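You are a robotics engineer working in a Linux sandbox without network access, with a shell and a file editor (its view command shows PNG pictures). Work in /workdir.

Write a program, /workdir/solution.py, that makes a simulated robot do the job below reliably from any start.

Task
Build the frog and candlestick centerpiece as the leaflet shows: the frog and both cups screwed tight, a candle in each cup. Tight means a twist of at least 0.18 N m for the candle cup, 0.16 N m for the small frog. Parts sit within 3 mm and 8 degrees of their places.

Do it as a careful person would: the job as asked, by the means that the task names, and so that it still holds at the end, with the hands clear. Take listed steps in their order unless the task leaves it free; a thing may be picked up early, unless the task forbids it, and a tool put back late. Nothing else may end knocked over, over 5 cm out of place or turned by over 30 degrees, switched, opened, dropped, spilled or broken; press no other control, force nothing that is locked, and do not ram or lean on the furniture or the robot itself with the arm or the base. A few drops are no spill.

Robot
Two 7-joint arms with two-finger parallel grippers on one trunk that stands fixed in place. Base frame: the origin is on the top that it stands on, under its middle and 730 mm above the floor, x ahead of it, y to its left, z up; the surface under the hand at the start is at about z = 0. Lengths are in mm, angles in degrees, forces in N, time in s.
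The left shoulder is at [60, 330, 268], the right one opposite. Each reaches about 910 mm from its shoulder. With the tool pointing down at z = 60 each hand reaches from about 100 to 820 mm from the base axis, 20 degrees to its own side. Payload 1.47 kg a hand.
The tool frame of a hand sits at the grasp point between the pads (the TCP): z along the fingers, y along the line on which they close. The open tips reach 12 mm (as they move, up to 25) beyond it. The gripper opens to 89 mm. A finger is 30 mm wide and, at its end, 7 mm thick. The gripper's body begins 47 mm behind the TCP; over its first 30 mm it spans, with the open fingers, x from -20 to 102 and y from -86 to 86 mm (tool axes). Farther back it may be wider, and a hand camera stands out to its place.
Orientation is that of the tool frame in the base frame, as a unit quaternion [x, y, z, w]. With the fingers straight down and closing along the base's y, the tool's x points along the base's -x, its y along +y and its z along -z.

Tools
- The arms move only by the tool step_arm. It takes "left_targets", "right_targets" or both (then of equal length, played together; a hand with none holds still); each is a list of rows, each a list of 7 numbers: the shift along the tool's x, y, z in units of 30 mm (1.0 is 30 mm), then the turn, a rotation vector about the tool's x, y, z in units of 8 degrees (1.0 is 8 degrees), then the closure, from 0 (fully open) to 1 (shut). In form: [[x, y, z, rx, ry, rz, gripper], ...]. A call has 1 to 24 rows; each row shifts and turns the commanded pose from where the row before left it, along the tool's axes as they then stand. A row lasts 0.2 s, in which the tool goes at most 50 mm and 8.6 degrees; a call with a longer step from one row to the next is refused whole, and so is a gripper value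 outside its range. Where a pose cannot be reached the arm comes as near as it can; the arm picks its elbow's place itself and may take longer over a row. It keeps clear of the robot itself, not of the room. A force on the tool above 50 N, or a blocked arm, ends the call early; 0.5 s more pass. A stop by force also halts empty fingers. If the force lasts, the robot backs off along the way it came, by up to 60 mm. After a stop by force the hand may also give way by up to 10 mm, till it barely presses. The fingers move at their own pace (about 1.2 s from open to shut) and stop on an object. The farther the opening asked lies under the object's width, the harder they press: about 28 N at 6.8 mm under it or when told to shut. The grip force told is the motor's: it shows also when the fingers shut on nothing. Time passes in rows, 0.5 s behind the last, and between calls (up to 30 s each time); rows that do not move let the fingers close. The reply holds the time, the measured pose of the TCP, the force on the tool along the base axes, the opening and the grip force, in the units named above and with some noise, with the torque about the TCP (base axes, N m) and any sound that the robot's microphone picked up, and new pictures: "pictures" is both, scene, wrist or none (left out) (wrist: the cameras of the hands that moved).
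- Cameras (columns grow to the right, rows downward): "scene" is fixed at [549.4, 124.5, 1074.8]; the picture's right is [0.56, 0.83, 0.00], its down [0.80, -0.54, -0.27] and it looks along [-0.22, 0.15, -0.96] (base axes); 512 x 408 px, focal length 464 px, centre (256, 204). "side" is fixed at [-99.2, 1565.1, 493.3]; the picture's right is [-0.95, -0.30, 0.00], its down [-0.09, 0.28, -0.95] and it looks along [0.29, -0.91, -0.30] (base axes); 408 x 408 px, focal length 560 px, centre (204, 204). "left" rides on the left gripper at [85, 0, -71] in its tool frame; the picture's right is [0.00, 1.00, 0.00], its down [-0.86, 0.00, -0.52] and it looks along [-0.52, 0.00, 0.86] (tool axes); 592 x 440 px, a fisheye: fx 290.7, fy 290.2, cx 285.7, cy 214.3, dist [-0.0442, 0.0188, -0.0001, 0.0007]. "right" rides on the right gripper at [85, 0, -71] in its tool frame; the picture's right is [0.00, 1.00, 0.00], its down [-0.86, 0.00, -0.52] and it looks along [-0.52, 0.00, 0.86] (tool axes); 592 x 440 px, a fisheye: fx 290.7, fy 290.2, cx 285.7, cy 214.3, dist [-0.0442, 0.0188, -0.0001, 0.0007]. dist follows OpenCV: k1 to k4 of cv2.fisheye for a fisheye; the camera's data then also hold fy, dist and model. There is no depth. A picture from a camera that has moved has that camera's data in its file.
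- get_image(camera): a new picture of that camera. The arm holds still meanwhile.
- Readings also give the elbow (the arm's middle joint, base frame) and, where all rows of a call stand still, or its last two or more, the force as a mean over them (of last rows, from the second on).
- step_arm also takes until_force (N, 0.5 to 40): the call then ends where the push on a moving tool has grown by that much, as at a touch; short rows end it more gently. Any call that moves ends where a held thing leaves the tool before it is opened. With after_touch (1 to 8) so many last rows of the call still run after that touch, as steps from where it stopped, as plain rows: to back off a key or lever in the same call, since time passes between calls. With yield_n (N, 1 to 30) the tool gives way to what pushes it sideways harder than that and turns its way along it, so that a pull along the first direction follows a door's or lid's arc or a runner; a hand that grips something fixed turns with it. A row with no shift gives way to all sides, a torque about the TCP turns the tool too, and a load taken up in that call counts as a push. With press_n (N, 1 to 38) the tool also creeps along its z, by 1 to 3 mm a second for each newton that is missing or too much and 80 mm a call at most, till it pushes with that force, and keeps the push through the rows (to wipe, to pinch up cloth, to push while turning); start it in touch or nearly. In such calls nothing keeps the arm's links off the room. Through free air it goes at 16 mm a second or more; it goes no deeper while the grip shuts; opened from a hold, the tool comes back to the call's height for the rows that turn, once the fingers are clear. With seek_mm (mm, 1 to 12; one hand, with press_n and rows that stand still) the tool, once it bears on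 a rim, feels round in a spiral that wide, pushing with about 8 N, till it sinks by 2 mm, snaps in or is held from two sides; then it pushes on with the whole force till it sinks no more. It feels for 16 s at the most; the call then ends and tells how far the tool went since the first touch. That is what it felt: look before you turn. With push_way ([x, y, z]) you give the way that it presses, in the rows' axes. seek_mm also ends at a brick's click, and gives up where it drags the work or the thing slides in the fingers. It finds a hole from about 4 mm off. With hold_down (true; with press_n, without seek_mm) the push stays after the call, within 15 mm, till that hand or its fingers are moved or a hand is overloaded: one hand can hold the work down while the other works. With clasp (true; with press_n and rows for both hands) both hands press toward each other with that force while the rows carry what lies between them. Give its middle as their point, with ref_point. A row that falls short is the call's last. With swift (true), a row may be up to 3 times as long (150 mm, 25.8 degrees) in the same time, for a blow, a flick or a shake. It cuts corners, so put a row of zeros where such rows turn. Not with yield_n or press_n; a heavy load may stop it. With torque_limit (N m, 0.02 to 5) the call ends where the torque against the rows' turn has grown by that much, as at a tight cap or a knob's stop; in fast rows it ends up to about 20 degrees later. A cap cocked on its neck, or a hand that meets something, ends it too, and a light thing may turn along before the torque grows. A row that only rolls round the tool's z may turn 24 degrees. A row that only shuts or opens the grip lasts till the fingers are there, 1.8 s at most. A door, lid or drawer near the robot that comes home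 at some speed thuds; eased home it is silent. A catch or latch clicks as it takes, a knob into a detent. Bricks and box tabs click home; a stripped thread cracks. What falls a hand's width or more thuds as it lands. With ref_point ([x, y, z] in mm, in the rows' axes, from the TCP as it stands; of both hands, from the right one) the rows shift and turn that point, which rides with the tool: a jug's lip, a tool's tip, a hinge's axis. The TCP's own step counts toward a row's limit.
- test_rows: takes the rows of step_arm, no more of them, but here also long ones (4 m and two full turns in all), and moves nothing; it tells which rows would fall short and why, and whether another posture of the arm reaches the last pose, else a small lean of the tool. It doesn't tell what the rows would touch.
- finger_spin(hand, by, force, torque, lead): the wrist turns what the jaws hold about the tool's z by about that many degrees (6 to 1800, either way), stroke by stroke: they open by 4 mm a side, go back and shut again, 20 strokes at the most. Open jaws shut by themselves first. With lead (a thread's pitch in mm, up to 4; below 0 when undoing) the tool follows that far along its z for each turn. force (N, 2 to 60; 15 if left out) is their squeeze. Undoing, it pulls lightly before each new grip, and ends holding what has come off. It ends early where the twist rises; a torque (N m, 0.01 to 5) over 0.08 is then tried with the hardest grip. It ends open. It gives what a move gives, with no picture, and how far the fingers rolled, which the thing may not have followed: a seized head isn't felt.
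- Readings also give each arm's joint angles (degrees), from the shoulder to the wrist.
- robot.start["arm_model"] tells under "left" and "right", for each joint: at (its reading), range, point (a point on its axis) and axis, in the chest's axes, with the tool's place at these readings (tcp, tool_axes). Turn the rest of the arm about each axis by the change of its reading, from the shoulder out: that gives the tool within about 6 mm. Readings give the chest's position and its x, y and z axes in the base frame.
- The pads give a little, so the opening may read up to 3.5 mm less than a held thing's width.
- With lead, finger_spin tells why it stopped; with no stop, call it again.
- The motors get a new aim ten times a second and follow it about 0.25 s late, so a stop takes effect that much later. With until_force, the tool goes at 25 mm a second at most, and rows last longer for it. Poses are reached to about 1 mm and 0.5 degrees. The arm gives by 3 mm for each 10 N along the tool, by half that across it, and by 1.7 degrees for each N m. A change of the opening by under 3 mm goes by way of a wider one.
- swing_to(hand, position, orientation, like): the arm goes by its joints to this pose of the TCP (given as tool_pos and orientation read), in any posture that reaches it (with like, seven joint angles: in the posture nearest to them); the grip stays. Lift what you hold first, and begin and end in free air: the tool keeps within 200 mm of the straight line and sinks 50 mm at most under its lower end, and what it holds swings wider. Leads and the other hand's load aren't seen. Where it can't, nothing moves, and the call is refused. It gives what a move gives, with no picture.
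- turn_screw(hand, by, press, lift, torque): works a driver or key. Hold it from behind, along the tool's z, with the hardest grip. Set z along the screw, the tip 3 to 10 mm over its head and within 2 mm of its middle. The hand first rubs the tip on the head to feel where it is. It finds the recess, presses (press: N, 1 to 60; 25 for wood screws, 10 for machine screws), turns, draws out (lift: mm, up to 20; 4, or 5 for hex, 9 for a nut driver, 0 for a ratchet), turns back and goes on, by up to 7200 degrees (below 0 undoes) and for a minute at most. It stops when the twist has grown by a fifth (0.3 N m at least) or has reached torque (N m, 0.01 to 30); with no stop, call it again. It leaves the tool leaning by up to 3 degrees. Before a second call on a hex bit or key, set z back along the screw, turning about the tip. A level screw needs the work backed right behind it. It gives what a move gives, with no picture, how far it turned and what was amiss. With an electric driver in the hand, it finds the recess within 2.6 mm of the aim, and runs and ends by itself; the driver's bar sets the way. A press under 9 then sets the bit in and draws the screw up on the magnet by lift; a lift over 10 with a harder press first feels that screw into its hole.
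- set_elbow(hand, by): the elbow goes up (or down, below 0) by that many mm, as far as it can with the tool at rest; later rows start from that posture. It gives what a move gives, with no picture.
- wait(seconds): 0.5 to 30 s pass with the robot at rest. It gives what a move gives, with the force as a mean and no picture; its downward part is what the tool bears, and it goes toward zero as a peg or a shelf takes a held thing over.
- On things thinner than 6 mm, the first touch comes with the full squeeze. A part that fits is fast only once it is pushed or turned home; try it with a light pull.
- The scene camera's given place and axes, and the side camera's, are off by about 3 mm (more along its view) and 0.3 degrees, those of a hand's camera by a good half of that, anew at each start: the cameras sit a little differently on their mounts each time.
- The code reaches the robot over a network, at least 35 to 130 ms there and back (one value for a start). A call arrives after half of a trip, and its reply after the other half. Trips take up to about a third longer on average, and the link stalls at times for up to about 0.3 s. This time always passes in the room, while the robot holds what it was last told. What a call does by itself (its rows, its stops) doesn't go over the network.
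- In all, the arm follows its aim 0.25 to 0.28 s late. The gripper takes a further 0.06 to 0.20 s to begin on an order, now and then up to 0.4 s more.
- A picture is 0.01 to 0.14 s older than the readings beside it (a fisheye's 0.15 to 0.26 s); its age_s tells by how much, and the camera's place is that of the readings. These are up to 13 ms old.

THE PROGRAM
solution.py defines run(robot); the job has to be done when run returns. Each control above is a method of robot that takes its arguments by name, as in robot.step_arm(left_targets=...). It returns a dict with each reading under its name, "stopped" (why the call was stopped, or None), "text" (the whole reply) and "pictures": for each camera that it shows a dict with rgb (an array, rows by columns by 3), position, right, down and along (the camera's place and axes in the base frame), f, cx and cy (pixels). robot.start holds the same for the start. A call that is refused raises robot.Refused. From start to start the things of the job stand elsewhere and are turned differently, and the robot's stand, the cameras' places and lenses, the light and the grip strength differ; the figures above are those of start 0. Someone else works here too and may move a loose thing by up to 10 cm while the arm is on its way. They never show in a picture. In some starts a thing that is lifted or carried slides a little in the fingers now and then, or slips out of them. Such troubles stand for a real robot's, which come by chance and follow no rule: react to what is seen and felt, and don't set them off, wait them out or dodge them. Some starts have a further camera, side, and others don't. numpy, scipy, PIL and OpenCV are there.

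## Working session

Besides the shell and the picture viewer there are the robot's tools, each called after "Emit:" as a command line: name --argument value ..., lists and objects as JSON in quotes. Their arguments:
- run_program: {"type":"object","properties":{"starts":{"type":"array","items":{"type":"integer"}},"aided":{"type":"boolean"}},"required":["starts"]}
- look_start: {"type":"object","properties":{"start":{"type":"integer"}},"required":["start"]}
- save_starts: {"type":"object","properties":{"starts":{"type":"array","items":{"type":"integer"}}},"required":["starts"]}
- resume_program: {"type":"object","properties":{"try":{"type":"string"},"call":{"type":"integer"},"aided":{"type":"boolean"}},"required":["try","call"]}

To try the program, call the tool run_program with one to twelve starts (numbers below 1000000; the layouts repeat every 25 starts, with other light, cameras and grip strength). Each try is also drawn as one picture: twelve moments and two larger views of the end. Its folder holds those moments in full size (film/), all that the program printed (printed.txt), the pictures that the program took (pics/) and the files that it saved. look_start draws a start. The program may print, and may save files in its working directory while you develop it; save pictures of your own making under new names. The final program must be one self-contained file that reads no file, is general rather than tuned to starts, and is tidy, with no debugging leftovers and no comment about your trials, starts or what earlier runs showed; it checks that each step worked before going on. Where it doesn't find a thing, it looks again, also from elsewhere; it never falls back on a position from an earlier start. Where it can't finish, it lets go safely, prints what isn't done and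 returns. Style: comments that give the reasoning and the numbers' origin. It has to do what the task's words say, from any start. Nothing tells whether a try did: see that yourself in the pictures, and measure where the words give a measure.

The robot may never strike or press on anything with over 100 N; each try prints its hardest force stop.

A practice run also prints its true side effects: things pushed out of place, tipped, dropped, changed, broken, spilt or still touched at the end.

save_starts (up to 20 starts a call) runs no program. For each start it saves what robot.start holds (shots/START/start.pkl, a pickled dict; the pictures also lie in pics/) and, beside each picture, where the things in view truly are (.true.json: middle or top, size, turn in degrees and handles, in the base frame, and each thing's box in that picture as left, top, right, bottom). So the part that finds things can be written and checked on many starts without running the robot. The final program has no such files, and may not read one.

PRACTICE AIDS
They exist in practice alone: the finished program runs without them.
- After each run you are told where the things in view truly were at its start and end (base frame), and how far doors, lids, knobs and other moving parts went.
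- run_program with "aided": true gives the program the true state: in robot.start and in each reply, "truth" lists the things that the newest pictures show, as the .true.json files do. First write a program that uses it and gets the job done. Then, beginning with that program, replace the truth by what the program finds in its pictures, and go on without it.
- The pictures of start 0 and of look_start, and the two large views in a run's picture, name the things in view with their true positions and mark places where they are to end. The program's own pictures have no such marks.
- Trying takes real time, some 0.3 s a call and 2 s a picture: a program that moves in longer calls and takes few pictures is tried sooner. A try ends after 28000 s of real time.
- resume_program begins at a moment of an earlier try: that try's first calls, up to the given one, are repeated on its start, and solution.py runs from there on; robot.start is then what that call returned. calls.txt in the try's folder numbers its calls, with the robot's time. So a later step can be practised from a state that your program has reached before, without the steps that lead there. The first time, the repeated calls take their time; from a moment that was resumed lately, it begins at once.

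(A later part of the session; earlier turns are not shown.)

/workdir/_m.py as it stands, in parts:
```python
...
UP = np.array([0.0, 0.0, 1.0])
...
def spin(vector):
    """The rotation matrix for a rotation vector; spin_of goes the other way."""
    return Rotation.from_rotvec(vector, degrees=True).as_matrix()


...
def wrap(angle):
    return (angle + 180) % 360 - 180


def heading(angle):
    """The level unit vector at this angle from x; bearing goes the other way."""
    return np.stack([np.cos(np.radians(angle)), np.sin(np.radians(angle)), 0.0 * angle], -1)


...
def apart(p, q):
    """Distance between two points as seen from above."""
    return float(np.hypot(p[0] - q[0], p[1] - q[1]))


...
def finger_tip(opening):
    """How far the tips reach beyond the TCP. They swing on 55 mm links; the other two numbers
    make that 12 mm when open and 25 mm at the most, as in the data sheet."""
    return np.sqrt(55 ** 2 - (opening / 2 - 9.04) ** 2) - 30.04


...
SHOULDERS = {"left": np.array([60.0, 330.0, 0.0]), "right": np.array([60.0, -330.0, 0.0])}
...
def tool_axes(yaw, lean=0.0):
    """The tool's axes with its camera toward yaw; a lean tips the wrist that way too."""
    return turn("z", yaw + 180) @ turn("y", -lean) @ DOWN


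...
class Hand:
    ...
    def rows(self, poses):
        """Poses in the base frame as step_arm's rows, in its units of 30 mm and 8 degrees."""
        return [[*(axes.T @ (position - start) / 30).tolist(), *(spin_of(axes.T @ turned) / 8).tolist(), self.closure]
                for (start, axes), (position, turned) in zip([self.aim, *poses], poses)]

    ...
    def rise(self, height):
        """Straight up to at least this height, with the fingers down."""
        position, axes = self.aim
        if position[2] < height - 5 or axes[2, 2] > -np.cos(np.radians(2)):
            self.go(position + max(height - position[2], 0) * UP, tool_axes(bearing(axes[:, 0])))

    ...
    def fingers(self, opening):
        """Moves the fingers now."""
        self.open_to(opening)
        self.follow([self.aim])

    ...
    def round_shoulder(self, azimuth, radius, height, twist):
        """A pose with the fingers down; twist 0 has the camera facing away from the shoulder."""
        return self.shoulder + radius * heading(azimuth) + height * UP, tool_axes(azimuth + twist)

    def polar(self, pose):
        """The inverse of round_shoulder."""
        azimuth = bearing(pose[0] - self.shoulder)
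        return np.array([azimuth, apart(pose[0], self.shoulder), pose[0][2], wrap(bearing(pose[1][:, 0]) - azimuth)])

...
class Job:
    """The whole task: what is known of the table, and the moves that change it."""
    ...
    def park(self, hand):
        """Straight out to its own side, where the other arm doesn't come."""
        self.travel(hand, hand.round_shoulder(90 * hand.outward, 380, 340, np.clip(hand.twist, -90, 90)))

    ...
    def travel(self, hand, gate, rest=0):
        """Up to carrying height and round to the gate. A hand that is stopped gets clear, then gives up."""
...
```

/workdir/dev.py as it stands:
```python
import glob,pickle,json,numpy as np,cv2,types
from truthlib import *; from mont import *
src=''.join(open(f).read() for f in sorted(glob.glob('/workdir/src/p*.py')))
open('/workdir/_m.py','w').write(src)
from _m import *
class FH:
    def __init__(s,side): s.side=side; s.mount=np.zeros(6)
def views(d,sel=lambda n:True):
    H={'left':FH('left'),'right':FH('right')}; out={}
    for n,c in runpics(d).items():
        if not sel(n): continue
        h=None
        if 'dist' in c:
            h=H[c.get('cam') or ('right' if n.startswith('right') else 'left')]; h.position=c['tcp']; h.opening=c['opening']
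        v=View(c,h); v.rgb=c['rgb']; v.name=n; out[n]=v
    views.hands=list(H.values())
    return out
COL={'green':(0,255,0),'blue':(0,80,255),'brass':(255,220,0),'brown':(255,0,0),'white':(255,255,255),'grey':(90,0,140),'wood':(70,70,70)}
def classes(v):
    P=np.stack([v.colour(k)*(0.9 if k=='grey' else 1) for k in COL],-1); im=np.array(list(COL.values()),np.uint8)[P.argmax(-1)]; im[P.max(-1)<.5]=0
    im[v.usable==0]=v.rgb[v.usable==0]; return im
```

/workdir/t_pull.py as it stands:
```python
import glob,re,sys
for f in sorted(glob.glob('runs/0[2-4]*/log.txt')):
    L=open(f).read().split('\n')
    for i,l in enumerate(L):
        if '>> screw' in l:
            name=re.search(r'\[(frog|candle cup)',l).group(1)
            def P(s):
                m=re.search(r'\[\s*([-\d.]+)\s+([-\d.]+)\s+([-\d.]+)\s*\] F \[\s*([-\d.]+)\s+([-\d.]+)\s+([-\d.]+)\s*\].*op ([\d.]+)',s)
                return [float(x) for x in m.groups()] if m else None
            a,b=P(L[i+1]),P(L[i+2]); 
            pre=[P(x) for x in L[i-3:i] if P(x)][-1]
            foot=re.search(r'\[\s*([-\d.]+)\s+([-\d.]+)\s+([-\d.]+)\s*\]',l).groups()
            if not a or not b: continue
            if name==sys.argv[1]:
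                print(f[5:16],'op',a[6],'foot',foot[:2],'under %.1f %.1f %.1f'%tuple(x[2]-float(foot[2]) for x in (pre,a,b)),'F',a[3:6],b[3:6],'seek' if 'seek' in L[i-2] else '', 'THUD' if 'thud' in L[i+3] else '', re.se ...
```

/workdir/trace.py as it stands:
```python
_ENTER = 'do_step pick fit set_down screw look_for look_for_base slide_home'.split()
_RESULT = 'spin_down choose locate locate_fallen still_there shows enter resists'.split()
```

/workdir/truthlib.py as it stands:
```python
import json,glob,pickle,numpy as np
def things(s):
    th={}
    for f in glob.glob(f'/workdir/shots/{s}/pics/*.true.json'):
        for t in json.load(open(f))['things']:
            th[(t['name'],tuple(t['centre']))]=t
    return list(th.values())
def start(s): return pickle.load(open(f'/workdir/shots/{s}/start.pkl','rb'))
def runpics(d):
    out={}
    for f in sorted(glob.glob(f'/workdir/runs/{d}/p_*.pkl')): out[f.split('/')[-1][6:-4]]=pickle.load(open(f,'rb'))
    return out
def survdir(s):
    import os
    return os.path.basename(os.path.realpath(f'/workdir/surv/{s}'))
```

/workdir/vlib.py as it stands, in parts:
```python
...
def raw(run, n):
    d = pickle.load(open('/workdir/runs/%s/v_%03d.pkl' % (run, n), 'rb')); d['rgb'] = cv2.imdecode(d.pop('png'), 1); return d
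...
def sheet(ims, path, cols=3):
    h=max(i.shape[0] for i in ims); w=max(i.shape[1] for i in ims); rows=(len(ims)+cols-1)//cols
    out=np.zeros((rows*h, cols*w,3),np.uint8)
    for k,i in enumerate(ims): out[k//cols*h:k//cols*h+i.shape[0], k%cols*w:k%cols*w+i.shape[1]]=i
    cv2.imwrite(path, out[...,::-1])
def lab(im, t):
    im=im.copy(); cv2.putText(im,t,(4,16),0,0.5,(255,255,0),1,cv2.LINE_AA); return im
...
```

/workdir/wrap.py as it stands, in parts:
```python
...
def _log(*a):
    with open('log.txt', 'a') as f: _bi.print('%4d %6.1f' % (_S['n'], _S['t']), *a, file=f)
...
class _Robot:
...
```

```bash
cd /workdir; python3 t_pull.py "candle cup" | tail -24 | cut -d' ' -f1,7-; cat exp_flange.py; cat wrap.py; cat build.sh
```

```text
040_start55 under 175.8 175.0 175.0 F [1.7, -4.0, 1.8] [1.9, -0.6, 0.1]   row 2
040_start55 under 135.7 135.1 135.1 F [3.7, -1.1, 2.5] [1.1, -0.9, 0.2] seek  row 3
040_start56 under 174.9 173.9 173.9 F [0.1, 0.8, 3.1] [-0.3, 0.6, 0.6]   row 4
040_start56 under 134.5 133.8 133.8 F [-0.6, 0.6, 2.8] [0.8, 0.4, 0.7] seek  row 3
040_start57 under 175.6 174.8 174.8 F [-1.3, 0.1, 3.2] [-0.2, 0.8, -0.2]   row 4
040_start57 under 135.9 135.0 135.0 F [4.9, -0.9, 1.9] [2.2, -2.4, 0.2]   row 2
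041_start58 under 174.7 173.8 173.8 F [0.4, 2.7, 1.9] [2.4, 3.0, -1.4]   row 3
041_start58 under 136.1 134.8 134.8 F [-1.9, -0.4, 3.3] [-0.7, 0.1, 0.1]   row 3
041_start59 under 174.7 174.0 174.0 F [-1.0, -1.1, 4.5] [0.3, -0.4, -0.3]   row 5
041_start59 under 135.7 135.2 135.2 F [-0.4, -0.3, 4.2] [0.0, 0.0, 0.5]   row 3
041_start60 under 174.1 173.3 173.3 F [0.4, 1.3, 4.0] [2.6, 3.0, -1.0]   row 3
041_start60 under 135.9 135.2 135.2 F [-0.5, -0.8, 3.5] [-1.1, 0.3, -0.4]   row 4
041_start61 under 174.5 173.7 173.7 F [-5.1, -1.1, 3.7] [-0.1, 0.8, 0.8]   row 3
041_start61 under 135.7 134.9 134.9 F [3.0, -0.2, 4.1] [1.0, -0.7, -0.1]   row 3
041_start63 under 174.7 173.8 173.8 F [-0.5, -0.1, 3.5] [1.5, -0.2, 0.7] seek  row 2
041_start63 under 135.5 134.7 134.7 F [2.5, 0.5, 3.1] [1.7, -3.6, -0.4] seek  row 3
041_start64 under 174.4 173.9 173.9 F [-0.4, -1.1, 3.7] [-1.0, -1.0, -0.3] seek  row 3
041_start64 under 135.6 134.9 134.9 F [-1.0, 1.3, 3.7] [-0.6, 0.2, 0.3] seek  row 5
041_start65 under 174.7 173.8 173.8 F [4.3, -1.2, 2.5] [3.5, -1.2, -0.2] seek  row 2
041_start65 under 136.0 135.4 135.4 F [1.1, 0.9, 4.2] [2.0, -0.7, 0.5]   row 3
041_start66 under 174.6 173.7 173.7 F [-0.5, 2.5, 4.3] [0.2, 0.4, 1.1]   row 4
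041_start66 under 135.7 135.0 135.0 F [3.5, -3.0, 1.9] [2.9, -1.5, -0.6] seek  row 2
041_start67 under 174.9 174.1 174.1 F [1.4, 2.3, 1.7] [0.7, 0.7, 0.0]   row 4
041_start67 under 135.7 135.4 135.4 F [4.4, -1.7, 2.8] [3.2, -1.1, -0.2]   row 2
def _ways(job, part, rod, leans):
    ways, name = [], part.name
    for hand in job.hands:
        for lean in leans:
            load = grasp(name, lean)
            found = job.ways(hand, load, part.foot, HEIGHT[name] - KINDS[name].reach + 40, part)
            ways += [way._replace(score=way.score - (hand is not job.busy)) for way in found]
    return ways
def _exp(robot):
    job = Job(robot); job.survey(); job.table.parts = []
    for name in ('round foot', 'ball bead', 'candle'):
      for label, centre, azs, radii in (('col', SHOULDERS['left'], (-130, -90, -40, 0, 50), (74, 82, 90, 100)), ('pole', np.zeros(3), (0, 50, 90), (66, 78, 90, 105))):
        for az in azs:
            out = []
            for radius in radii:
                part = Part(name, centre + radius * heading(az))
                res = []
                for leans in ((0, 10, 15, 20, 25, -10, -15, -20, -25), (35,), (45,)):
                    job.tried = []
                    ways = _ways(job, part, 'tall', leans)
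                    ways = sorted([w for w in ways if w.score > -20], key=lambda w: -w.score)
                    got = 'x%d' % len(ways)
                    for k, way in enumerate([w for w in ways if w.hand.side == 'left'][:5]):
                        job.call_up(way.hand); way.hand.open_to(wide(name))
                        if way.hand.can_follow(job.roomiest_arc(way.hand, way.gate)[::-3][::-1] + [way.hover, way.goal]):
                            got = '%d:%d@%.0f' % (k, way.load.lean, way.score); break
                    res.append(got)
                out.append('%d[%s]' % (radius, ' '.join(res)))
            _log('RES', name, label, az, *out)
def run(robot):
    try: _exp(_Robot(robot))
    except Exception: _log(_tb.format_exc()); raise

# ======== development wrapper (not part of the final program) ========
import pickle as _pk, time as _tm, traceback as _tb, builtins as _bi, sys as _sys
np.set_printoptions(precision=1, suppress=True, linewidth=200)
_S = dict(n=0, t=0.0, pics=0, depth=0, t0=_tm.time())
def _log(*a):
    with open('log.txt', 'a') as f: _bi.print('%4d %6.1f' % (_S['n'], _S['t']), *a, file=f)
def print(*a):
    _log('PRINT', *a); _bi.print('t=%.0f' % _S['t'], *a)
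def _fmt(x):
    if isinstance(x, Part): return 'Part(%s %s %.2f%s)' % (x.name, x.middle()[:2], x.score, '' if x.upright else ' tilt %.0f az %.0f' % (np.degrees(np.arccos(x.axis[2])), bearing(x.axis)))
    if isinstance(x, Base): return 'Base(%s %.2f)' % (x.middle[:2], x.yaw)
    if isinstance(x, Way): return 'Way(%.1f %s goal %s yaw %.0f lean %.0f)' % (x.score, x.hand.side, x.goal[0], bearing(x.goal[1][:, 0]), x.load.lean)
    if isinstance(x, Hand): return x.side + ('' if x.load is None else '[%s %s %.1f]%s' % (*x.load[:3], '~' * x.load.rough))
    if isinstance(x, View): return 'pic%s' % getattr(x, 'number', '?')
    if isinstance(x, (list, tuple)): return '(' + ', '.join(map(_fmt, x)) + ')' if len(x) < 7 else '[%d]' % len(x)
    if isinstance(x, (float, np.floating)): return '%.2f' % x
    if isinstance(x, np.ndarray) and x.size == 1: return '%.2f' % x.item()
    if isinstance(x, np.ndarray) and x.shape == (3, 3): return 'R'
    return str(x)
def _trace(owner, name, enter=False):
    f = getattr(owner, name) if owner else globals()[name]
    def g(*a, **k):
        txt = name + ' ' + ' '.join(_fmt(x) for x in a if not isinstance(x, Job))
        if enter: _log('>>', txt, '(real %.0f)' % (_tm.time() - _S['t0']) if name == 'do_step' else ''); return f(*a, **k)
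        r = f(*a, **k); _log('  =', txt, '->', _fmt(r)); return r
    setattr(owner, name, g) if owner else globals().__setitem__(name, g)
class _Robot:
    def __init__(s, r): s.r = r; s.start = r.start; s.Refused = r.Refused
    def __getattr__(s, name):
        def call(**k):
            r = getattr(s.r, name)(**k); _S['n'] += 1; _S['t'] = r.get('time_s', _S['t'])
            if name == 'get_image': _S['truth'] = r.get('truth'); return r
            ex = [l[:230] for l in r['text'].split('\n') if l and not l.startswith(('left_', 'right_', 'chest', 'time_s', 'head pan', 'left joints allow', 'right joints allow'))]
            if name == 'test_rows':
                if 'every row' not in r['text']: _log('   test', ex)
                return r
            side = k.get('hand') or ('left' if 'left_targets' in k else 'right')
            opts = {a: (b if not isinstance(b, list) else len(b)) for a, b in k.items() if a not in ('pictures', 'hand')}
            _S['tq'] = r[side + '_torque'][2]
            if side + '_tool_pos' in r:
                _log('   ', side[0], name[:4], ' '.join('%s=%s' % (a.replace(side + '_targets', 'n'), b) for a, b in opts.items()), np.array(r[side + '_tool_pos']), 'F', np.array(r[side + '_ft_force']),
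                     'T%.2f' % r[side + '_torque'][2], 'op', r[side + '_opening'], r[side + '_finger_force'], 'q', np.array(r[side + '_joint angles']).round().astype(int)[[2, 6]], ex or '')
            return r
        return call
_view_init = View.__init__
def _vi(s, picture, hand=None):
    _view_init(s, picture, hand); _S['pics'] += 1; s.number = n = _S['pics']
    d = {k: v for k, v in picture.items() if k != 'rgb'}; d['png'] = cv2.imencode('.png', picture['rgb'])[1]; d['by'] = _sys._getframe(2).f_code.co_name; d['t'] = _S['t']; d['truth'] = _S.get('truth')
    if hand: d.update(cam=hand.side, tcp=hand.position, opening=hand.opening, mount=hand.mount, load=hand.load and tuple(hand.load))
    J = _S.get('job')
    if J and J.table: d.update(base=(J.table.base.middle, J.table.base.yaw), stacks={k: list(v) for k, v in J.table.base.stacks.items()}, parts=[(p.name, p.foot, p.axis) for p in J.table.parts])
    _pk.dump(d, open('v_%03d.pkl' % n, 'wb'))
View.__init__ = _vi
_job_init = Job.__init__
def _ji(s, r): _job_init(s, r); _S['job'] = s
Job.__init__ = _ji
for _n in _ENTER:
    if hasattr(Job, _n): _trace(Job, _n, True)
for _n in _RESULT:
    if hasattr(Job, _n): _trace(Job, _n)
_tb0 = Job.track_base
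def _tb1(s, v, least):
    r = _tb0(s, v, least); _log('  = track', _fmt(v), r, _fmt(s.table.base), '%.2f' % s.table.base.refit([v], 1)[1], _truth(('three-rod base',))); return r
Job.track_base = _tb1
def _truth(names, near=None):
    return ['%s %s yaw %s tilt %s' % (t['name'], t['centre'], t.get('yaw'), t.get('tilt')) for t in (_S.get('truth') or []) if t['name'] in names and (near is None or apart(t['centre'], near) < 40)]
_ml0 = Job.look_at_load
def _ml1(s, hand):
    old = hand.load; v = _ml0(s, hand)
    if hand.load is not old: _log('  SLID', _fmt(v), old.foot, hand.load.foot)
    for t in _S.get('truth') or []:
        if t['name'].endswith(hand.load.name) and np.linalg.norm(t['centre'] - hand.position) < 60:
            up = v.tool @ tool_axes(0, hand.load.lean).T @ UP
            _log('  TRUE in hand', t['name'], (np.array(t['centre']) - v.tcp - up * t['size'][2] / 2) @ v.tool - hand.load.foot, 'tilt', t.get('tilt'))
    return v
Job.look_at_load = _ml1
_solve = Calibration.solve
def _so(s): _solve(s); _log('  mounts', *[np.array2string(h.mount, precision=2) for h in s.hands])
Calibration.solve = _so
_run = run
def run(robot):
    try: _run(_Robot(robot))
    except Exception: _log(_tb.format_exc()); raise
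    finally: _log('real %.0f s' % (_tm.time() - _S['t0']))
_trace(Table, 'find_stray')
#!/bin/bash
cd /workdir
cat src/p*.py > solution.py
if [ "$1" != final ]; then cat trace.py wrap.py >> solution.py; [ -n "$1" ] && cat $1 >> solution.py; fi
python3 -c "import solution" && wc -l solution.py
```

```bash
cd /workdir; grep -n "spacer" runs/041_start68/log.txt | head -12 | cut -c1-260; ls runs/041_start68/v_* | tail -1;  tail -12 runs/041_start69/log.txt | cut -c1-250; grep -n "PRINT\|locate\|still_there\|find_stray" runs/041_start69/log.txt | cut -c1-200
```

```text
361: 308  579.6 >> do_step spacer ring tall (real 1099)
362: 308  579.6 >> pick spacer ring tall 
367: 313  586.0   = locate pic65 Part(spacer ring [ 213.5 -119.3] 0.87) -> True
371: 317  590.1   = still_there pic66 Part(spacer ring [ 214.3 -119.5] 0.87) -> True
377: 321  595.6 >> fit right[spacer ring [ 0.1 -0.  26.1] 0.0] [27] tall 
380: 323  598.5 PRINT spacer ring: stopped in row 6 (right hand): the held thing left the tool; the commanded pose is now the measured one
382: 324  599.2 PRINT the spacer ring has slipped
383: 324  599.2 >> look_for spacer ring 
387: 330  611.3   = find_stray <<run_path>.Table object at 0x7f76f9859fd0> (pic67, pic68, pic69) spacer ring [ 349.1 -282.3  269.4] -> Part(spacer ring [ 347.4 -363.8] 1.10 tilt 27 az 150)
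388: 330  611.3 >> pick spacer ring tall 
389: 330  611.3 PRINT spacer ring: no way there
390: 330  611.3 >> pick spacer ring tall 
runs/041_start68/v_069.pkl
  95  160.4     r step n=8 [301.1 -39.3 288.2] F [-0.6 -0.4  1. ] T-0.01 op 88.8 0.2 q [51 66] 
  97  164.2     r step n=15 [302.4 -38.8 290.1] F [ 0.3  0.6 -1.1] T0.00 op 88.8 0.0 q [ 38 -14] 
  99  167.8     r step n=14 [303.2 -38.7 290.3] F [-0.2  0.8  0.4] T-0.01 op 88.8 0.1 q [ 23 -98] 
 101  170.2     r step n=8 [ 425.3 -232.3  290.3] F [1.  0.3 0.3] T0.01 op 88.8 0.1 q [  9 -92] 
 103  172.6     r step n=8 [ 413.6 -459.5  290.3] F [ 0.  -0.1 -0.4] T0.04 op 88.8 0.1 q [ -8 -87] 
 105  175.0     r step n=8 [ 272.4 -640.1  289.6] F [ 0.2  0.4 -0.4] T0.02 op 88.8 0.1 q [-22 -82] 
 107  177.4     r step n=8 [  54.3 -710.8  288.4] F [-0.3 -0.5  0.4] T0.00 op 88.8 0.1 q [-38 -77] 
 108  177.4   = find_stray <<run_path>.Table object at 0x7fa5f996dfd0> [25] finial foot [ 188.6 -376.1   77.2] -> Part(finial foot [ 188.6 -376.1] 0.00)
 108  177.4 PRINT Stopped: GiveUp('the finial foot was not found')
 109  182.9     r step n=2 [  55.9 -708.3  339.4] F [ 0.   0.3 -0.2] T0.02 op 88.8 0.1 q [-34 -64] 
 109  182.9 PRINT Not done: finial foot on the middle rod, tapered stem on the middle rod, finial collar on the middle rod, finial ball on the middle rod, frog on the middle rod, round foot on the tall rod, ball bead on the tall rod, vase spindle on 
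 109  182.9 real 474 s
35:  55  103.2   = locate pic24 Part(finial foot [ 174.7 -370.8] 0.87) -> False
37:  56  105.0 PRINT finial foot: the finial foot is not where it was
42:  62  116.8   = find_stray <<run_path>.Table object at 0x7fa5f996dfd0> (pic25, pic26, pic27) finial foot [ 188.6 -376.1   77.2] -> Part(finial foot [ 188.6 -376.1] 0.00)
67: 108  177.4   = find_stray <<run_path>.Table object at 0x7fa5f996dfd0> [25] finial foot [ 188.6 -376.1   77.2] -> Part(finial foot [ 188.6 -376.1] 0.00)
68: 108  177.4 PRINT Stopped: GiveUp('the finial foot was not found')
70: 109  182.9 PRINT Not done: finial foot on the middle rod, tapered stem on the middle rod, finial collar on the middle rod, finial ball on the middle rod, frog on the middle rod, round foot on the 
```

```bash
cd /workdir; python3 - <<'E'
from vlib import *
ims=[lab(raw('041_start68',n)['rgb'],'68 %d'%n) for n in (67,68,69)]+[lab(raw('041_start69',n)['rgb'],'69 %d'%n) for n in (24,25,26)]
sheet(ims,'view/s.png',3)
E
```

```text
(no output)
```

View /workdir/view/s.png

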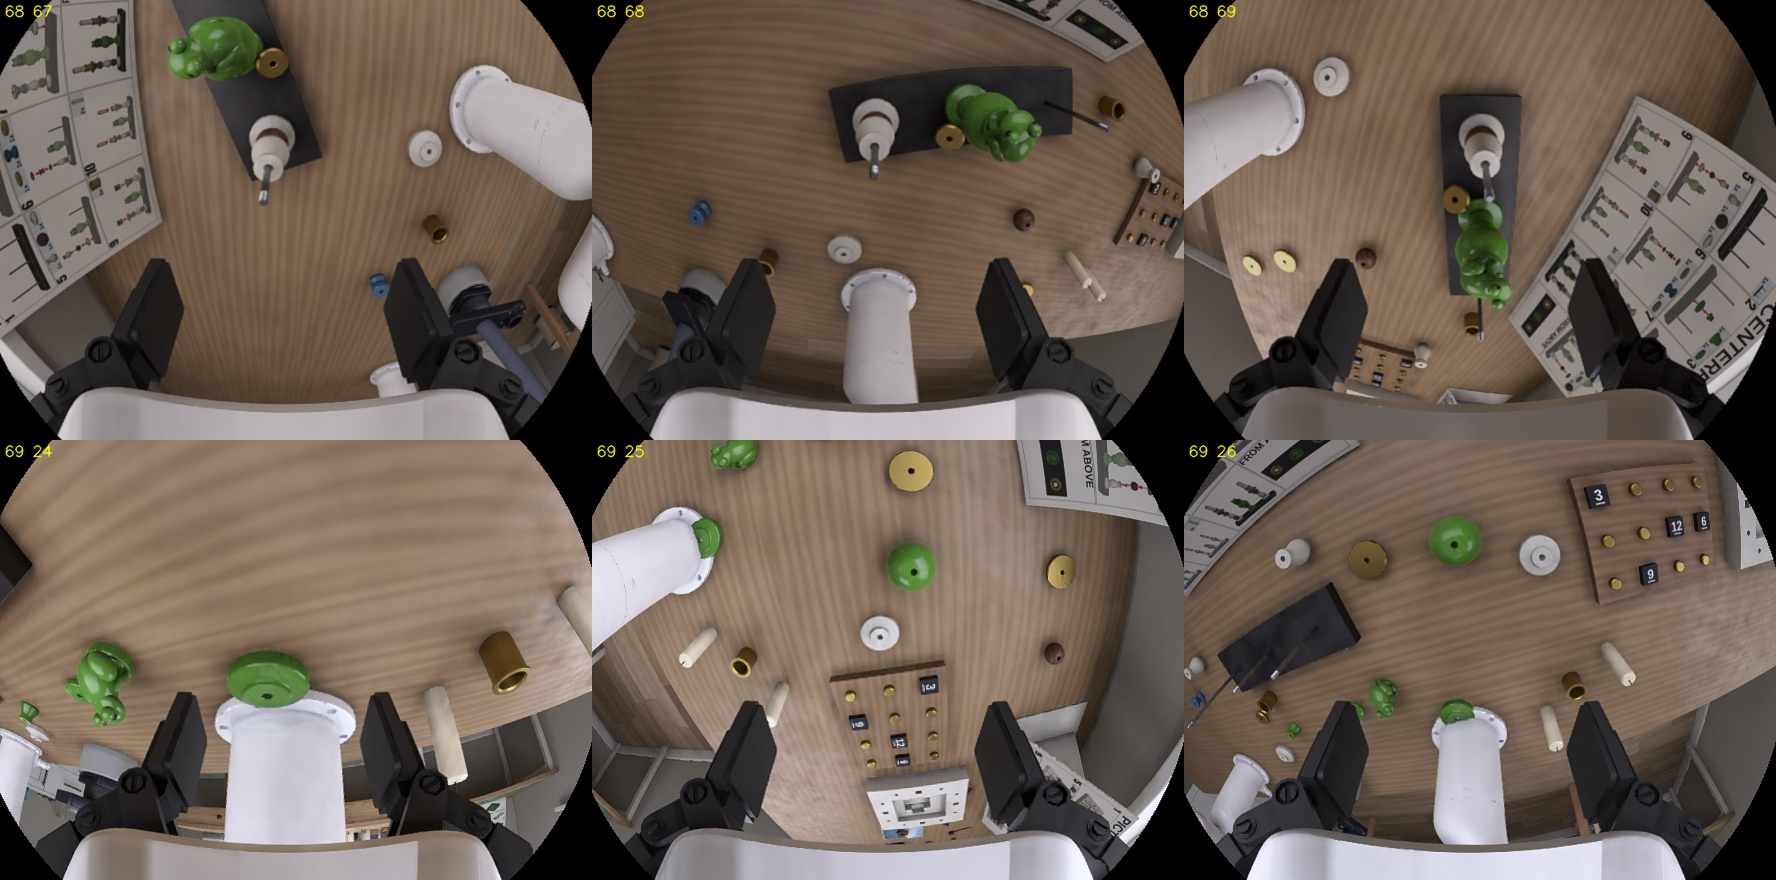

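```bash
cd /workdir; sed -n 1,215p src/p2_find.py
```

```text
# ------------------------------------------------------------------------------ finding things

FAIR_FIT = 0.45  # the right part in the right place scores 0.6 to 0.9, a bare patch under 0.3
GOOD_FIT = 0.8  # with its mark showing it scores up to 1.25, another part of its colour up to 0.75
# The spots on the table under the shoulders, from the data sheet.
SHOULDERS = {"left": np.array([60.0, 330.0, 0.0]), "right": np.array([60.0, -330.0, 0.0])}


class Part:
    """A loose part. foot is the middle of its underside and axis points from there to its top.
    place stays the same while the part isn't moved."""

    def __init__(self, name, foot, score=0.0, axis=UP):
        self.name, self.foot, self.score, self.axis = name, np.array(foot, float), score, axis
        self.place = self.foot.copy()

    @property
    def upright(self):
        return self.axis[2] > 0.999

    def middle(self):
        return self.foot + HEIGHT[self.name] / 2 * self.axis

    def points(self):
        return circles(KINDS[self.name].profile, self.foot, self.axis)

    def below(self, point):
        """The spot under this point, at the level that the part rests on."""
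        return np.array([*point[:2], self.points()[:, 2].min()])

    def girth(self):
        """The middle of its widest stretch, where a fallen part is gripped."""
        widest = [z for r, z in KINDS[self.name].profile if r > RADIUS[self.name] - 1.6]
        return self.foot + np.mean(widest) * self.axis

    def post(self):
        """Place, radius and height of an upright cylinder round the part."""
        points = self.points()
        return self.middle(), np.linalg.norm((points - self.middle())[:, :2], axis=1).max(), points[:, 2].max()


def on_table(point, reach=710):
    """Between the table's edge and the wall, off the feet of the camera pole (radius 50) and the
    arms (63), and within reach of a shoulder: 710 mm for an upright hand, 850 for a leaning one."""
    return (-80 < point[0] < 760 and apart(point, [0, 0]) > 62
            and 72 < min(apart(point, shoulder) for shoulder in SHOULDERS.values()) < reach)


def patches(view, colour, known=()):
    """Area and middle pixel of each patch of this colour, without what the known parts cover.
    The smallest part fills about 80 px of the farthest picture; under 25 px is a speck."""
    mask = (view.colour(colour) > 0.5) * view.usable
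    for part in known:
        if in_view(view, part.name, part.foot, 0.01):
            view.paint(mask, part.name, part.foot, part.axis, 0)
    _, _, stats, middles = cv2.connectedComponentsWithStats(cv2.morphologyEx(mask, cv2.MORPH_OPEN, np.ones((3, 3))))
    return [(area, middle) for area, middle in zip(stats[1:, cv2.CC_STAT_AREA], middles[1:]) if area >= 25]


def guesses(view, names):
    """(name, foot) for each patch of colour that has about the size of such a part, and wood round it."""
    for colour in {KINDS[name].colour for name in names}:
        for area, middle in patches(view, colour):
            for name in (name for name in names if KINDS[name].colour == colour):
                # The shaded side of a white part takes on the table's colour; its top stays white.
                foot = view.on_level(middle, HEIGHT[name] * (0.7 if colour == "white" else 0.5)) * [1, 1, 0]
                if not on_table(foot) or not in_view(view, name, foot, 0.5):
                    continue
                pixels = view.project(view.outline(name, foot)[0])
                ratio = area / cv2.contourArea(pixels.astype(np.float32))
                around = middle + 1.35 * (pixels - middle)
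                if (0.15 if colour == "white" else 0.45) < ratio < 1.6 and view.colour("wood", around).mean() > 0.3:
                    yield name, foot


def in_range(view, points):
    """Whether a pixel there spans under 2.4 mm, and the view is from more than 25 degrees above."""
    sight = view.position - points
    far = np.linalg.norm(sight, axis=-1)
    return (far < 2.4 * view.lens["f"]) & (sight[..., 2] > np.sin(np.radians(25)) * far)


def in_view(view, name, foot, share=0.7):
    """Whether that much of the part shows, well enough to be fitted."""
    return in_range(view, foot) and view.sees(view.project(circles(KINDS[name].profile, foot, count=8))).mean() >= share


def colour_shares(view, name, foot, axis=UP):
    """How much of the part's colour there is inside its outline, and how much just outside."""
    pixels = view.project(view.outline(name, foot, axis)[0])
    middle = view.project(foot + HEIGHT[name] / 2 * axis)
    spokes = pixels - middle
    inside = np.concatenate([middle + share * spokes for share in (0.45, 0.65, 0.85)])
    outside = pixels + 0.1 * spokes + 2 * unit(spokes)
    return [view.colour(KINDS[name].colour, p[view.sees(p)]).sum() / max(view.sees(p).sum(), 1)
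            for p in (inside, outside)]


def colour_fit(view, name, foot, axis=UP):
    """1 where the colour fills the outline and ends there. Only the lit 60 % of a white part look white."""
    filled, spilt = colour_shares(view, name, foot, axis)
    return (min(1, 1.6 * filled) if KINDS[name].colour == "white" else filled) - spilt


def nearest(views, name, foot, count):
    """The views that show this part largest."""
    return sorted((view for view in views if in_view(view, name, foot)),
                  key=lambda view: np.linalg.norm(view.position - foot) / view.lens["f"])[:count]


def fit_part(views, name, foot, span):
    """The upright part that best explains the nearest views; its score is 1 for a perfect fit."""
    views = nearest(views, name, foot, 6)
    if not views:
        return Part(name, foot)
    for span in (span, 2):
        step, shares = match([(view, *part_edges(view, name, foot)) for view in views], LEVEL_SHIFTS, [span] * 2)
        foot = foot + [*step, 0]
    scores = sorted(((share + colour_fit(view, name, foot)) / 2 for view, share in zip(views, shares)), reverse=True)
    # Some views are hidden by other things, so only the better ones count.
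    return Part(name, foot, np.mean(scores[:max(2, len(scores) - 2)]))


def sight_parts(views, names):
    """Every place where one of these parts may stand, best first."""
    tried, parts = [], []
    for view in views:
        for name, foot in guesses(view, names):
            if all(name != other or apart(foot, at) > 8 for other, at in tried):
                parts.append(fit_part(views, name, foot, 16 if KINDS[name].colour == "white" else 10))
                tried += [(name, foot), (name, parts[-1].foot)]
    return sorted((part for part in parts if part.score > 0.3 and on_table(part.foot)),
                  key=lambda part: -part.score)


def take_stock(sighted, names):
    """One part for each name, no two in one place, so that together they fit best. Some kinds look
    alike from afar (collar and stem, frog and ball); knowing how many there are tells them apart."""
    places, table = [], []
    for part in sorted(sighted, key=lambda part: -part.score):
        index = next((i for i, place in enumerate(places) if apart(place, part.foot) < 25), len(places))
        if index == len(places):
            places.append(part.foot)
            table.append({})
        table[index].setdefault(part.name, part)
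    scores = np.array([[row[name].score if name in row else 0 for name in names] for row in table])
    pairs = zip(*linear_sum_assignment(scores.reshape(-1, len(names)), maximize=True))
    return [table[i][names[j]] for i, j in pairs if scores[i, j] > FAIR_FIT]


def mark_shows(view, name, foot, axis):
    """0 to 1: whether the end that faces the camera has its dark mark, a hole or a wick."""
    if name == "candle":
        at, radii, facing = foot + (HEIGHT[name] + 3) * axis, (0, 4), 1
    else:
        top = (view.position - foot) @ axis > HEIGHT[name] / 2 and name in BORE
        at, hole = foot + top * HEIGHT[name] * axis, BORE[name] if top else ROD_RADIUS + 1
        radii, facing = (hole - 1.8, hole + 2), unit(view.position - at) @ (axis if top else -axis)
    shifts = 0.75 * np.mgrid[-2:3, -2:3].reshape(2, -1).T[:, None]
    inside, around = (view.sample(view.tones, view.project(circles([(radius, 0)], at, axis, 16)) + shifts)
                      for radius in radii)
    return ramp((around - inside)[..., 0].mean(1).max(), 0.1, 0.5) * (facing > 0.3)


def tilts(name):
    """The tilts at which a part can come to rest, with a small bonus for the likelier ones. Left to
    itself it rests where its centre of mass is lowest; it may also lean on something."""
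    radii, heights = np.array(KINDS[name].profile).T
    levels = np.linspace(0, HEIGHT[name], 50)
    centre = np.average(levels, weights=np.interp(levels, heights, radii) ** 2)
    angles = np.radians(np.arange(-1, 182))[:, None]
    lift = (radii * np.abs(np.sin(angles)) - (heights - centre) * np.cos(angles)).max(1)
    stable = np.flatnonzero((lift[1:-1] < lift[:-2]) & (lift[1:-1] <= lift[2:]))
    stable = stable[stable <= 90] if name in TWO_WAY else stable
    leaning = [tilt for tilt in (20, 40, 60) if np.abs(stable - tilt).min() > 10 and name != "frog"]
    return [(tilt, 0.05) for tilt in stable] + [(tilt, 0) for tilt in leaning]


def fit_fallen(views, name, pixel, floor):
    """The pose that best explains the views, for a part whose middle shows at about this pixel of
    the first one. Outline and colour score as in fit_part; the mark tells one end from the other."""
    @cache
    def fit(tilt, azimuth, bonus):
        axis = turn("z", azimuth) @ turn("y", tilt) @ UP
        height = HEIGHT[name] / 2 * axis[2] - circles(KINDS[name].profile, 0, axis)[:, 2].min()
        foot = views[0].on_level(pixel, floor + height) - HEIGHT[name] / 2 * axis
        for span in (12, 2):
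            outlines = [(view, *view.outline(name, foot, axis)) for view in views]
            step, shares = match(outlines, LEVEL_SHIFTS, [span] * 2)
            foot = foot + [*step, 0]
        scores = [(share + colour_fit(view, name, foot, axis)) / 2 + 0.2 * mark_shows(view, name, foot, axis)
                  for view, share in zip(views, shares)]
        return Part(name, foot, np.mean(scores) + bonus * (1 + (tilt == 0)), axis)

    # Every 15 degrees round, then finer about the three best.
    poses = [(tilt, azimuth, bonus) for tilt, bonus in tilts(name)
             for azimuth in range(0, 360 if tilt % 180 else 1, 15)]
    poses += [(tilt + more, azimuth + round_by, bonus * (more == 0))
              for tilt, azimuth, bonus in sorted(poses, key=lambda pose: fit(*pose).score)[-3:] if tilt % 180
              for more in (-7, 0, 7) for round_by in (-5, 0, 5)]
    return max((fit(*pose) for pose in poses), key=lambda part: part.score)


class Calibration:
    """Works out how each wrist camera sits on its mount. A bore is a sharp dark spot at a known
    height; its rays from different poses meet only if the mount is right."""

    def __init__(self, hands):
        self.hands, self.places, self.sightings = hands, [], []

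    def add(self, view, part):
        """Notes the ray to a bore that shows well: 4 px wide (480 mm away), from 36 degrees above."""
        top = part.foot + HEIGHT[part.name] * UP
        sight = view.position - top
```

```bash
cd /workdir; cat > exp_near.py <<'E'
import re as _re
def _exp(robot):
    job = Job(robot)
    for hand in job.hands: hand.rise(340)
    for hand in sorted(job.hands, key=lambda hand: -hand.outward * hand.polar(hand.aim)[0]): job.park(hand)
    hand = job.hands[1]
    first = True
    for label, centre, az, gate_az in (('own', SHOULDERS['right'], 0, 0), ('other', SHOULDERS['left'], -40, 55)):
      for opening in (0, 44, 89):
        hand.fingers(opening)
        for yaw in (0, 45, 90, 130):
            job.travel(hand, hand.round_shoulder(gate_az, 380, 300, np.clip(wrap(az + yaw - gate_az), -130, 130)))
            out = []
            for lean in (0, 20, 35, 50, 65):
                axes = spin(lean * heading(az + 90)) @ tool_axes(az + yaw)
                tip = finger_tip(opening)
                corners = np.array([[x, s * (opening / 2 + t), tip] for x in (-15, 15) for s in (-1, 1) for t in (0, 7)]) @ axes.T
                z = 3 - corners[:, 2].min()
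                radii = list(range(150, 62, -4))
                poses = [(centre + 260 * heading(az) + (z + 100) * UP, axes), (centre + 190 * heading(az) + z * UP, axes)] + [(centre + r * heading(az) + z * UP, axes) for r in radii]
                text = robot.r.test_rows(right_targets=hand.rows(poses))['text']
                if first and lean == 50: _log('TEXT', text); first = False
                m = _re.search(r'rows? (\d+)', text)
                if 'every row' in text: k = len(poses)
                else: k = int(m.group(1)) - 1
                if k < 3: out.append('%d:x' % lean); continue
                p = poses[k - 1][0]
                out.append('%d:tcp%.0f,tip%.0f%s' % (lean, apart(p, centre), min(apart(p + c, centre) for c in corners), 'S' if 'itself' in text or 'robot' in text else 'R'))
            _log('RES', label, 'op', opening, 'yaw', yaw, *out)
def run(robot):
    try: _exp(_Robot(robot))
    except Exception: _log(_tb.format_exc()); raise
E
./build.sh exp_near.py
```

```text
1854 solution.py
```

Emit:
run_program --starts '[69]'

```text
start 69: the program ran to its end; ended at 90 s after 156 calls; force stops 0; side effects: none; picture: runs/042_start69/film.png
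truly, at the start (base frame, mm): three-rod base middle [330.0, -102.0, 90.0], turned -90.0 degrees; round foot middle [102.0, 104.0, 9.0], turned -21.0 degrees; ball bead middle [569.0, -580.0, 15.0], turned -44.0 degrees; vase spindle middle [384.0, 147.0, 26.0], turned 146.0 degrees; spacer ring middle [210.0, 73.0, 5.0], turned 0.0 degrees; spool spindle middle [316.0, 262.0, 15.0], turned -149.0 degrees; drip pan middle [570.0, -453.0, 6.0], turned -4.0 degrees; finial foot middle [175.0, -370.0, 9.0], turned 17.0 degrees; tapered stem middle [163.0, 6.0, 11.0], turned -66.0 degrees; finial collar middle [171.0, -167.0, 5.0], turned -43.0 degrees; finial ball middle [361.0, -423.0, 25.0], turned 16.0 degrees; round foot middle [311.0, -509.0, 9.0], turned -145.0 degrees; vase spindle middle [433.0, -234.0, 26.0], turned 146.0 degrees; ball bead middle [475.0, 179.0, 15.0], turned -177.0 degrees; drip pan middle [379.0, -315.0, 6.0], turned -162.0 degrees; short candle middle [64.0, -464.0, 44.0], turned -36.0 degrees
truly, at the end (base frame, mm): three-rod base middle [330.0, -102.0, 90.0], turned -90.0 degrees; round foot middle [102.0, 104.0, 9.0], turned -21.0 degrees; ball bead middle [569.0, -580.0, 15.0], turned -44.0 degrees; vase spindle middle [384.0, 147.0, 26.0], turned 146.0 degrees; spacer ring middle [210.0, 73.0, 5.0], turned 0.0 degrees; spool spindle middle [316.0, 262.0, 15.0], turned -149.0 degrees; drip pan middle [570.0, -453.0, 6.0], turned -4.0 degrees; finial foot middle [175.0, -370.0, 9.0], turned 17.0 degrees; tapered stem middle [163.0, 6.0, 11.0], turned -66.0 degrees; finial collar middle [171.0, -167.0, 5.0], turned -43.0 degrees; finial ball middle [361.0, -423.0, 25.0], turned 16.0 degrees; round foot middle [311.0, -509.0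, 9.0], turned -145.0 degrees; vase spindle middle [433.0, -234.0, 26.0], turned 146.0 degrees; ball bead middle [475.0, 179.0, 15.0], turned -177.0 degrees; drip pan middle [379.0, -315.0, 6.0], turned -162.0 degrees; short candle middle [64.0, -464.0, 44.0], turned -36.0 degrees
```

```bash
cd /workdir; grep -A3 "TEXT" runs/042*/log.txt | cut -c1-900; grep RES runs/042*/log.txt | cut -c13-
```

```text
   8   20.3 TEXT right hand would fall short: row 15, 16, 17, 18, 19, 20, 21, 22, 23, 24 (row 15: the arm would meet the robot's body; short by 4.0 mm and 0.0 degrees; no clear posture reaches the last pose from here)
   8   20.3 RES own op 0 yaw 0 0:x 20:tcp98,tip76S 35:tcp102,tip76S 50:tcp106,tip78S 65:tcp110,tip82S
   9   22.5     r step n=7 [ 440.2 -330.5  300.8] F [-0.1  0.1 -0.5] T0.00 op 0.0 18.4 q [ 10 -48] 
   9   22.5 RES own op 0 yaw 45 0:x 20:tcp106,tip83S 35:tcp102,tip76S 50:tcp102,tip74S 65:tcp110,tip82S
RES own op 0 yaw 0 0:x 20:tcp98,tip76S 35:tcp102,tip76S 50:tcp106,tip78S 65:tcp110,tip82S
RES own op 0 yaw 45 0:x 20:tcp106,tip83S 35:tcp102,tip76S 50:tcp102,tip74S 65:tcp110,tip82S
RES own op 0 yaw 90 0:x 20:tcp122,tip108S 35:tcp102,tip84S 50:tcp94,tip73S 65:tcp90,tip67S
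RES own op 0 yaw 130 0:x 20:tcp118,tip96S 35:tcp102,tip76S 50:tcp102,tip74S 65:tcp106,tip78S
RES own op 44 yaw 0 0:x 20:tcp98,tip79S 35:tcp98,tip76S 50:tcp102,tip78S 65:tcp106,tip81S
RES own op 44 yaw 45 0:x 20:tcp118,tip81S 35:tcp122,tip84S 50:tcp122,tip85S 65:tcp118,tip84S
RES own op 44 yaw 90 0:x 20:tcp126,tip92S 35:tcp122,tip86S 50:tcp122,tip87S 65:tcp118,tip86S
RES own op 44 yaw 130 0:x 20:tcp118,tip80S 35:tcp122,tip83S 50:tcp122,tip84S 65:tcp118,tip84S
RES own op 89 yaw 0 0:x 20:tcp98,tip91S 35:tcp78,tip74S 50:tcp78,tip74S 65:tcp82,tip79S
RES own op 89 yaw 45 0:x 20:tcp126,tip82S 35:tcp126,tip85S 50:tcp118,tip83S 65:tcp110,tip83S
RES own op 89 yaw 90 0:x 20:tcp142,tip91S 35:tcp134,tip86S 50:tcp126,tip85S 65:tcp110,tip79S
RES own op 89 yaw 130 0:x 20:tcp130,tip83S 35:tcp126,tip82S 50:tcp122,tip84S 65:tcp110,tip81S
RES other op 0 yaw 0 0:x 20:tcp94,tip72R 35:tcp98,tip72S 50:tcp102,tip74S 65:tcp106,tip78S
RES other op 0 yaw 45 0:x 20:tcp102,tip79S 35:tcp98,tip72S 50:tcp98,tip70S 65:tcp102,tip74S
RES other op 0 yaw 90 0:x 20:tcp118,tip104S 35:tcp102,tip84S 50:tcp90,tip69S 65:tcp86,tip63S
RES other op 0 yaw 130 0:x 20:tcp106,tip84S 35:tcp98,tip72S 50:tcp102,tip74S 65:tcp106,tip78S
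RES other op 44 yaw 0 0:x 20:tcp94,tip75R 35:tcp98,tip76S 50:tcp102,tip78S 65:tcp106,tip81S
RES other op 44 yaw 45 0:x 20:tcp114,tip77S 35:tcp122,tip84S 50:tcp118,tip81S 65:tcp114,tip80S
RES other op 44 yaw 90 0:x 20:tcp122,tip88S 35:tcp118,tip82S 50:tcp118,tip83S 65:tcp114,tip82S
RES other op 44 yaw 130 0:x 20:tcp114,tip76S 35:tcp118,tip79S 50:tcp118,tip80S 65:tcp114,tip80S
RES other op 89 yaw 0 0:x 20:tcp94,tip88S 35:tcp86,tip80S 50:tcp86,tip81S 65:tcp86,tip82S
RES other op 89 yaw 45 0:x 20:tcp130,tip86S 35:tcp126,tip85S 50:tcp118,tip83S 65:tcp110,tip83S
RES other op 89 yaw 90 0:x 20:tcp138,tip87S 35:tcp130,tip82S 50:tcp122,tip81S 65:tcp110,tip79S
RES other op 89 yaw 130 0:x 20:tcp122,tip75S 35:tcp118,tip74S 50:tcp114,tip76S 65:tcp102,tip74S
```

```bash
cd /workdir; cat t_plan2.py | head -40; cat dev.py | head -20
```

```text
from t_fall import *
import pickle
np.set_printoptions(precision=1,suppress=True)
class R:
    start=pickle.load(open(glob.glob('shots/*/start.pkl')[0],'rb')); start['stopped']=None; start.setdefault('text','')
def table_for(run):
    t=table_of(run,24); return M.Table([load(run,n) for n in range(1,24)],t.base,t.parts)
if __name__=='__main__':
  for run in sys.argv[1:]:
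    T=table_for(run); J=M.Job(R); J.table=T; txt=[]; t0=time.time()
    for name,rod in M.STEPS:
        best=[]
        for rad in (52,-200):
            M.FOREARM_RADIUS=rad
            opts=[(w,p) for p in T.parts if p.name==name for w in J.ways_to(p,rod)]
            best.append(max(opts,key=lambda o:o[0].score) if opts else (None,None))
        M.FOREARM_RADIUS=52
        w,p=best[0]
        if w is None: txt.append(name+' NONE'); T.base.stacks[rod].append(name); continue
        T.parts.remove(p); J.busy=w.hand; b=max([x.score for x in J.rod_ways(w.hand,w.load,rod)],default=None)
        if w.score<3 or w.score<best[1][0].score-0.5 or b is None or b<3: txt.append('%s%s %s l%d s%.0f/%.0f%s'%(name.split()[-1],tuple(int(v) for v in p.foot[:2]),w.hand.side[0],w.load.lean,w.score,best[1][0].score,' RELAY' if b is None else ' rod%.0f'%b if b<3 else ''))
        T.base.stacks[rod].append(name)
    print(run,'%.0fs'%(time.time()-t0),' | '.join(txt),flush=True)
import glob,pickle,json,numpy as np,cv2,types
from truthlib import *; from mont import *
src=''.join(open(f).read() for f in sorted(glob.glob('/workdir/src/p*.py')))
open('/workdir/_m.py','w').write(src)
from _m import *
class FH:
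    def __init__(s,side): s.side=side; s.mount=np.zeros(6)
def views(d,sel=lambda n:True):
    H={'left':FH('left'),'right':FH('right')}; out={}
    for n,c in runpics(d).items():
        if not sel(n): continue
        h=None
        if 'dist' in c:
            h=H[c.get('cam') or ('right' if n.startswith('right') else 'left')]; h.position=c['tcp']; h.opening=c['opening']
        v=View(c,h); v.rgb=c['rgb']; v.name=n; out[n]=v
    views.hands=list(H.values())
    return out
COL={'green':(0,255,0),'blue':(0,80,255),'brass':(255,220,0),'brown':(255,0,0),'white':(255,255,255),'grey':(90,0,140),'wood':(70,70,70)}
def classes(v):
    P=np.stack([v.colour(k)*(0.9 if k=='grey' else 1) for k in COL],-1); im=np.array(list(COL.values()),np.uint8)[P.argmax(-1)]; im[P.max(-1)<.5]=0
```

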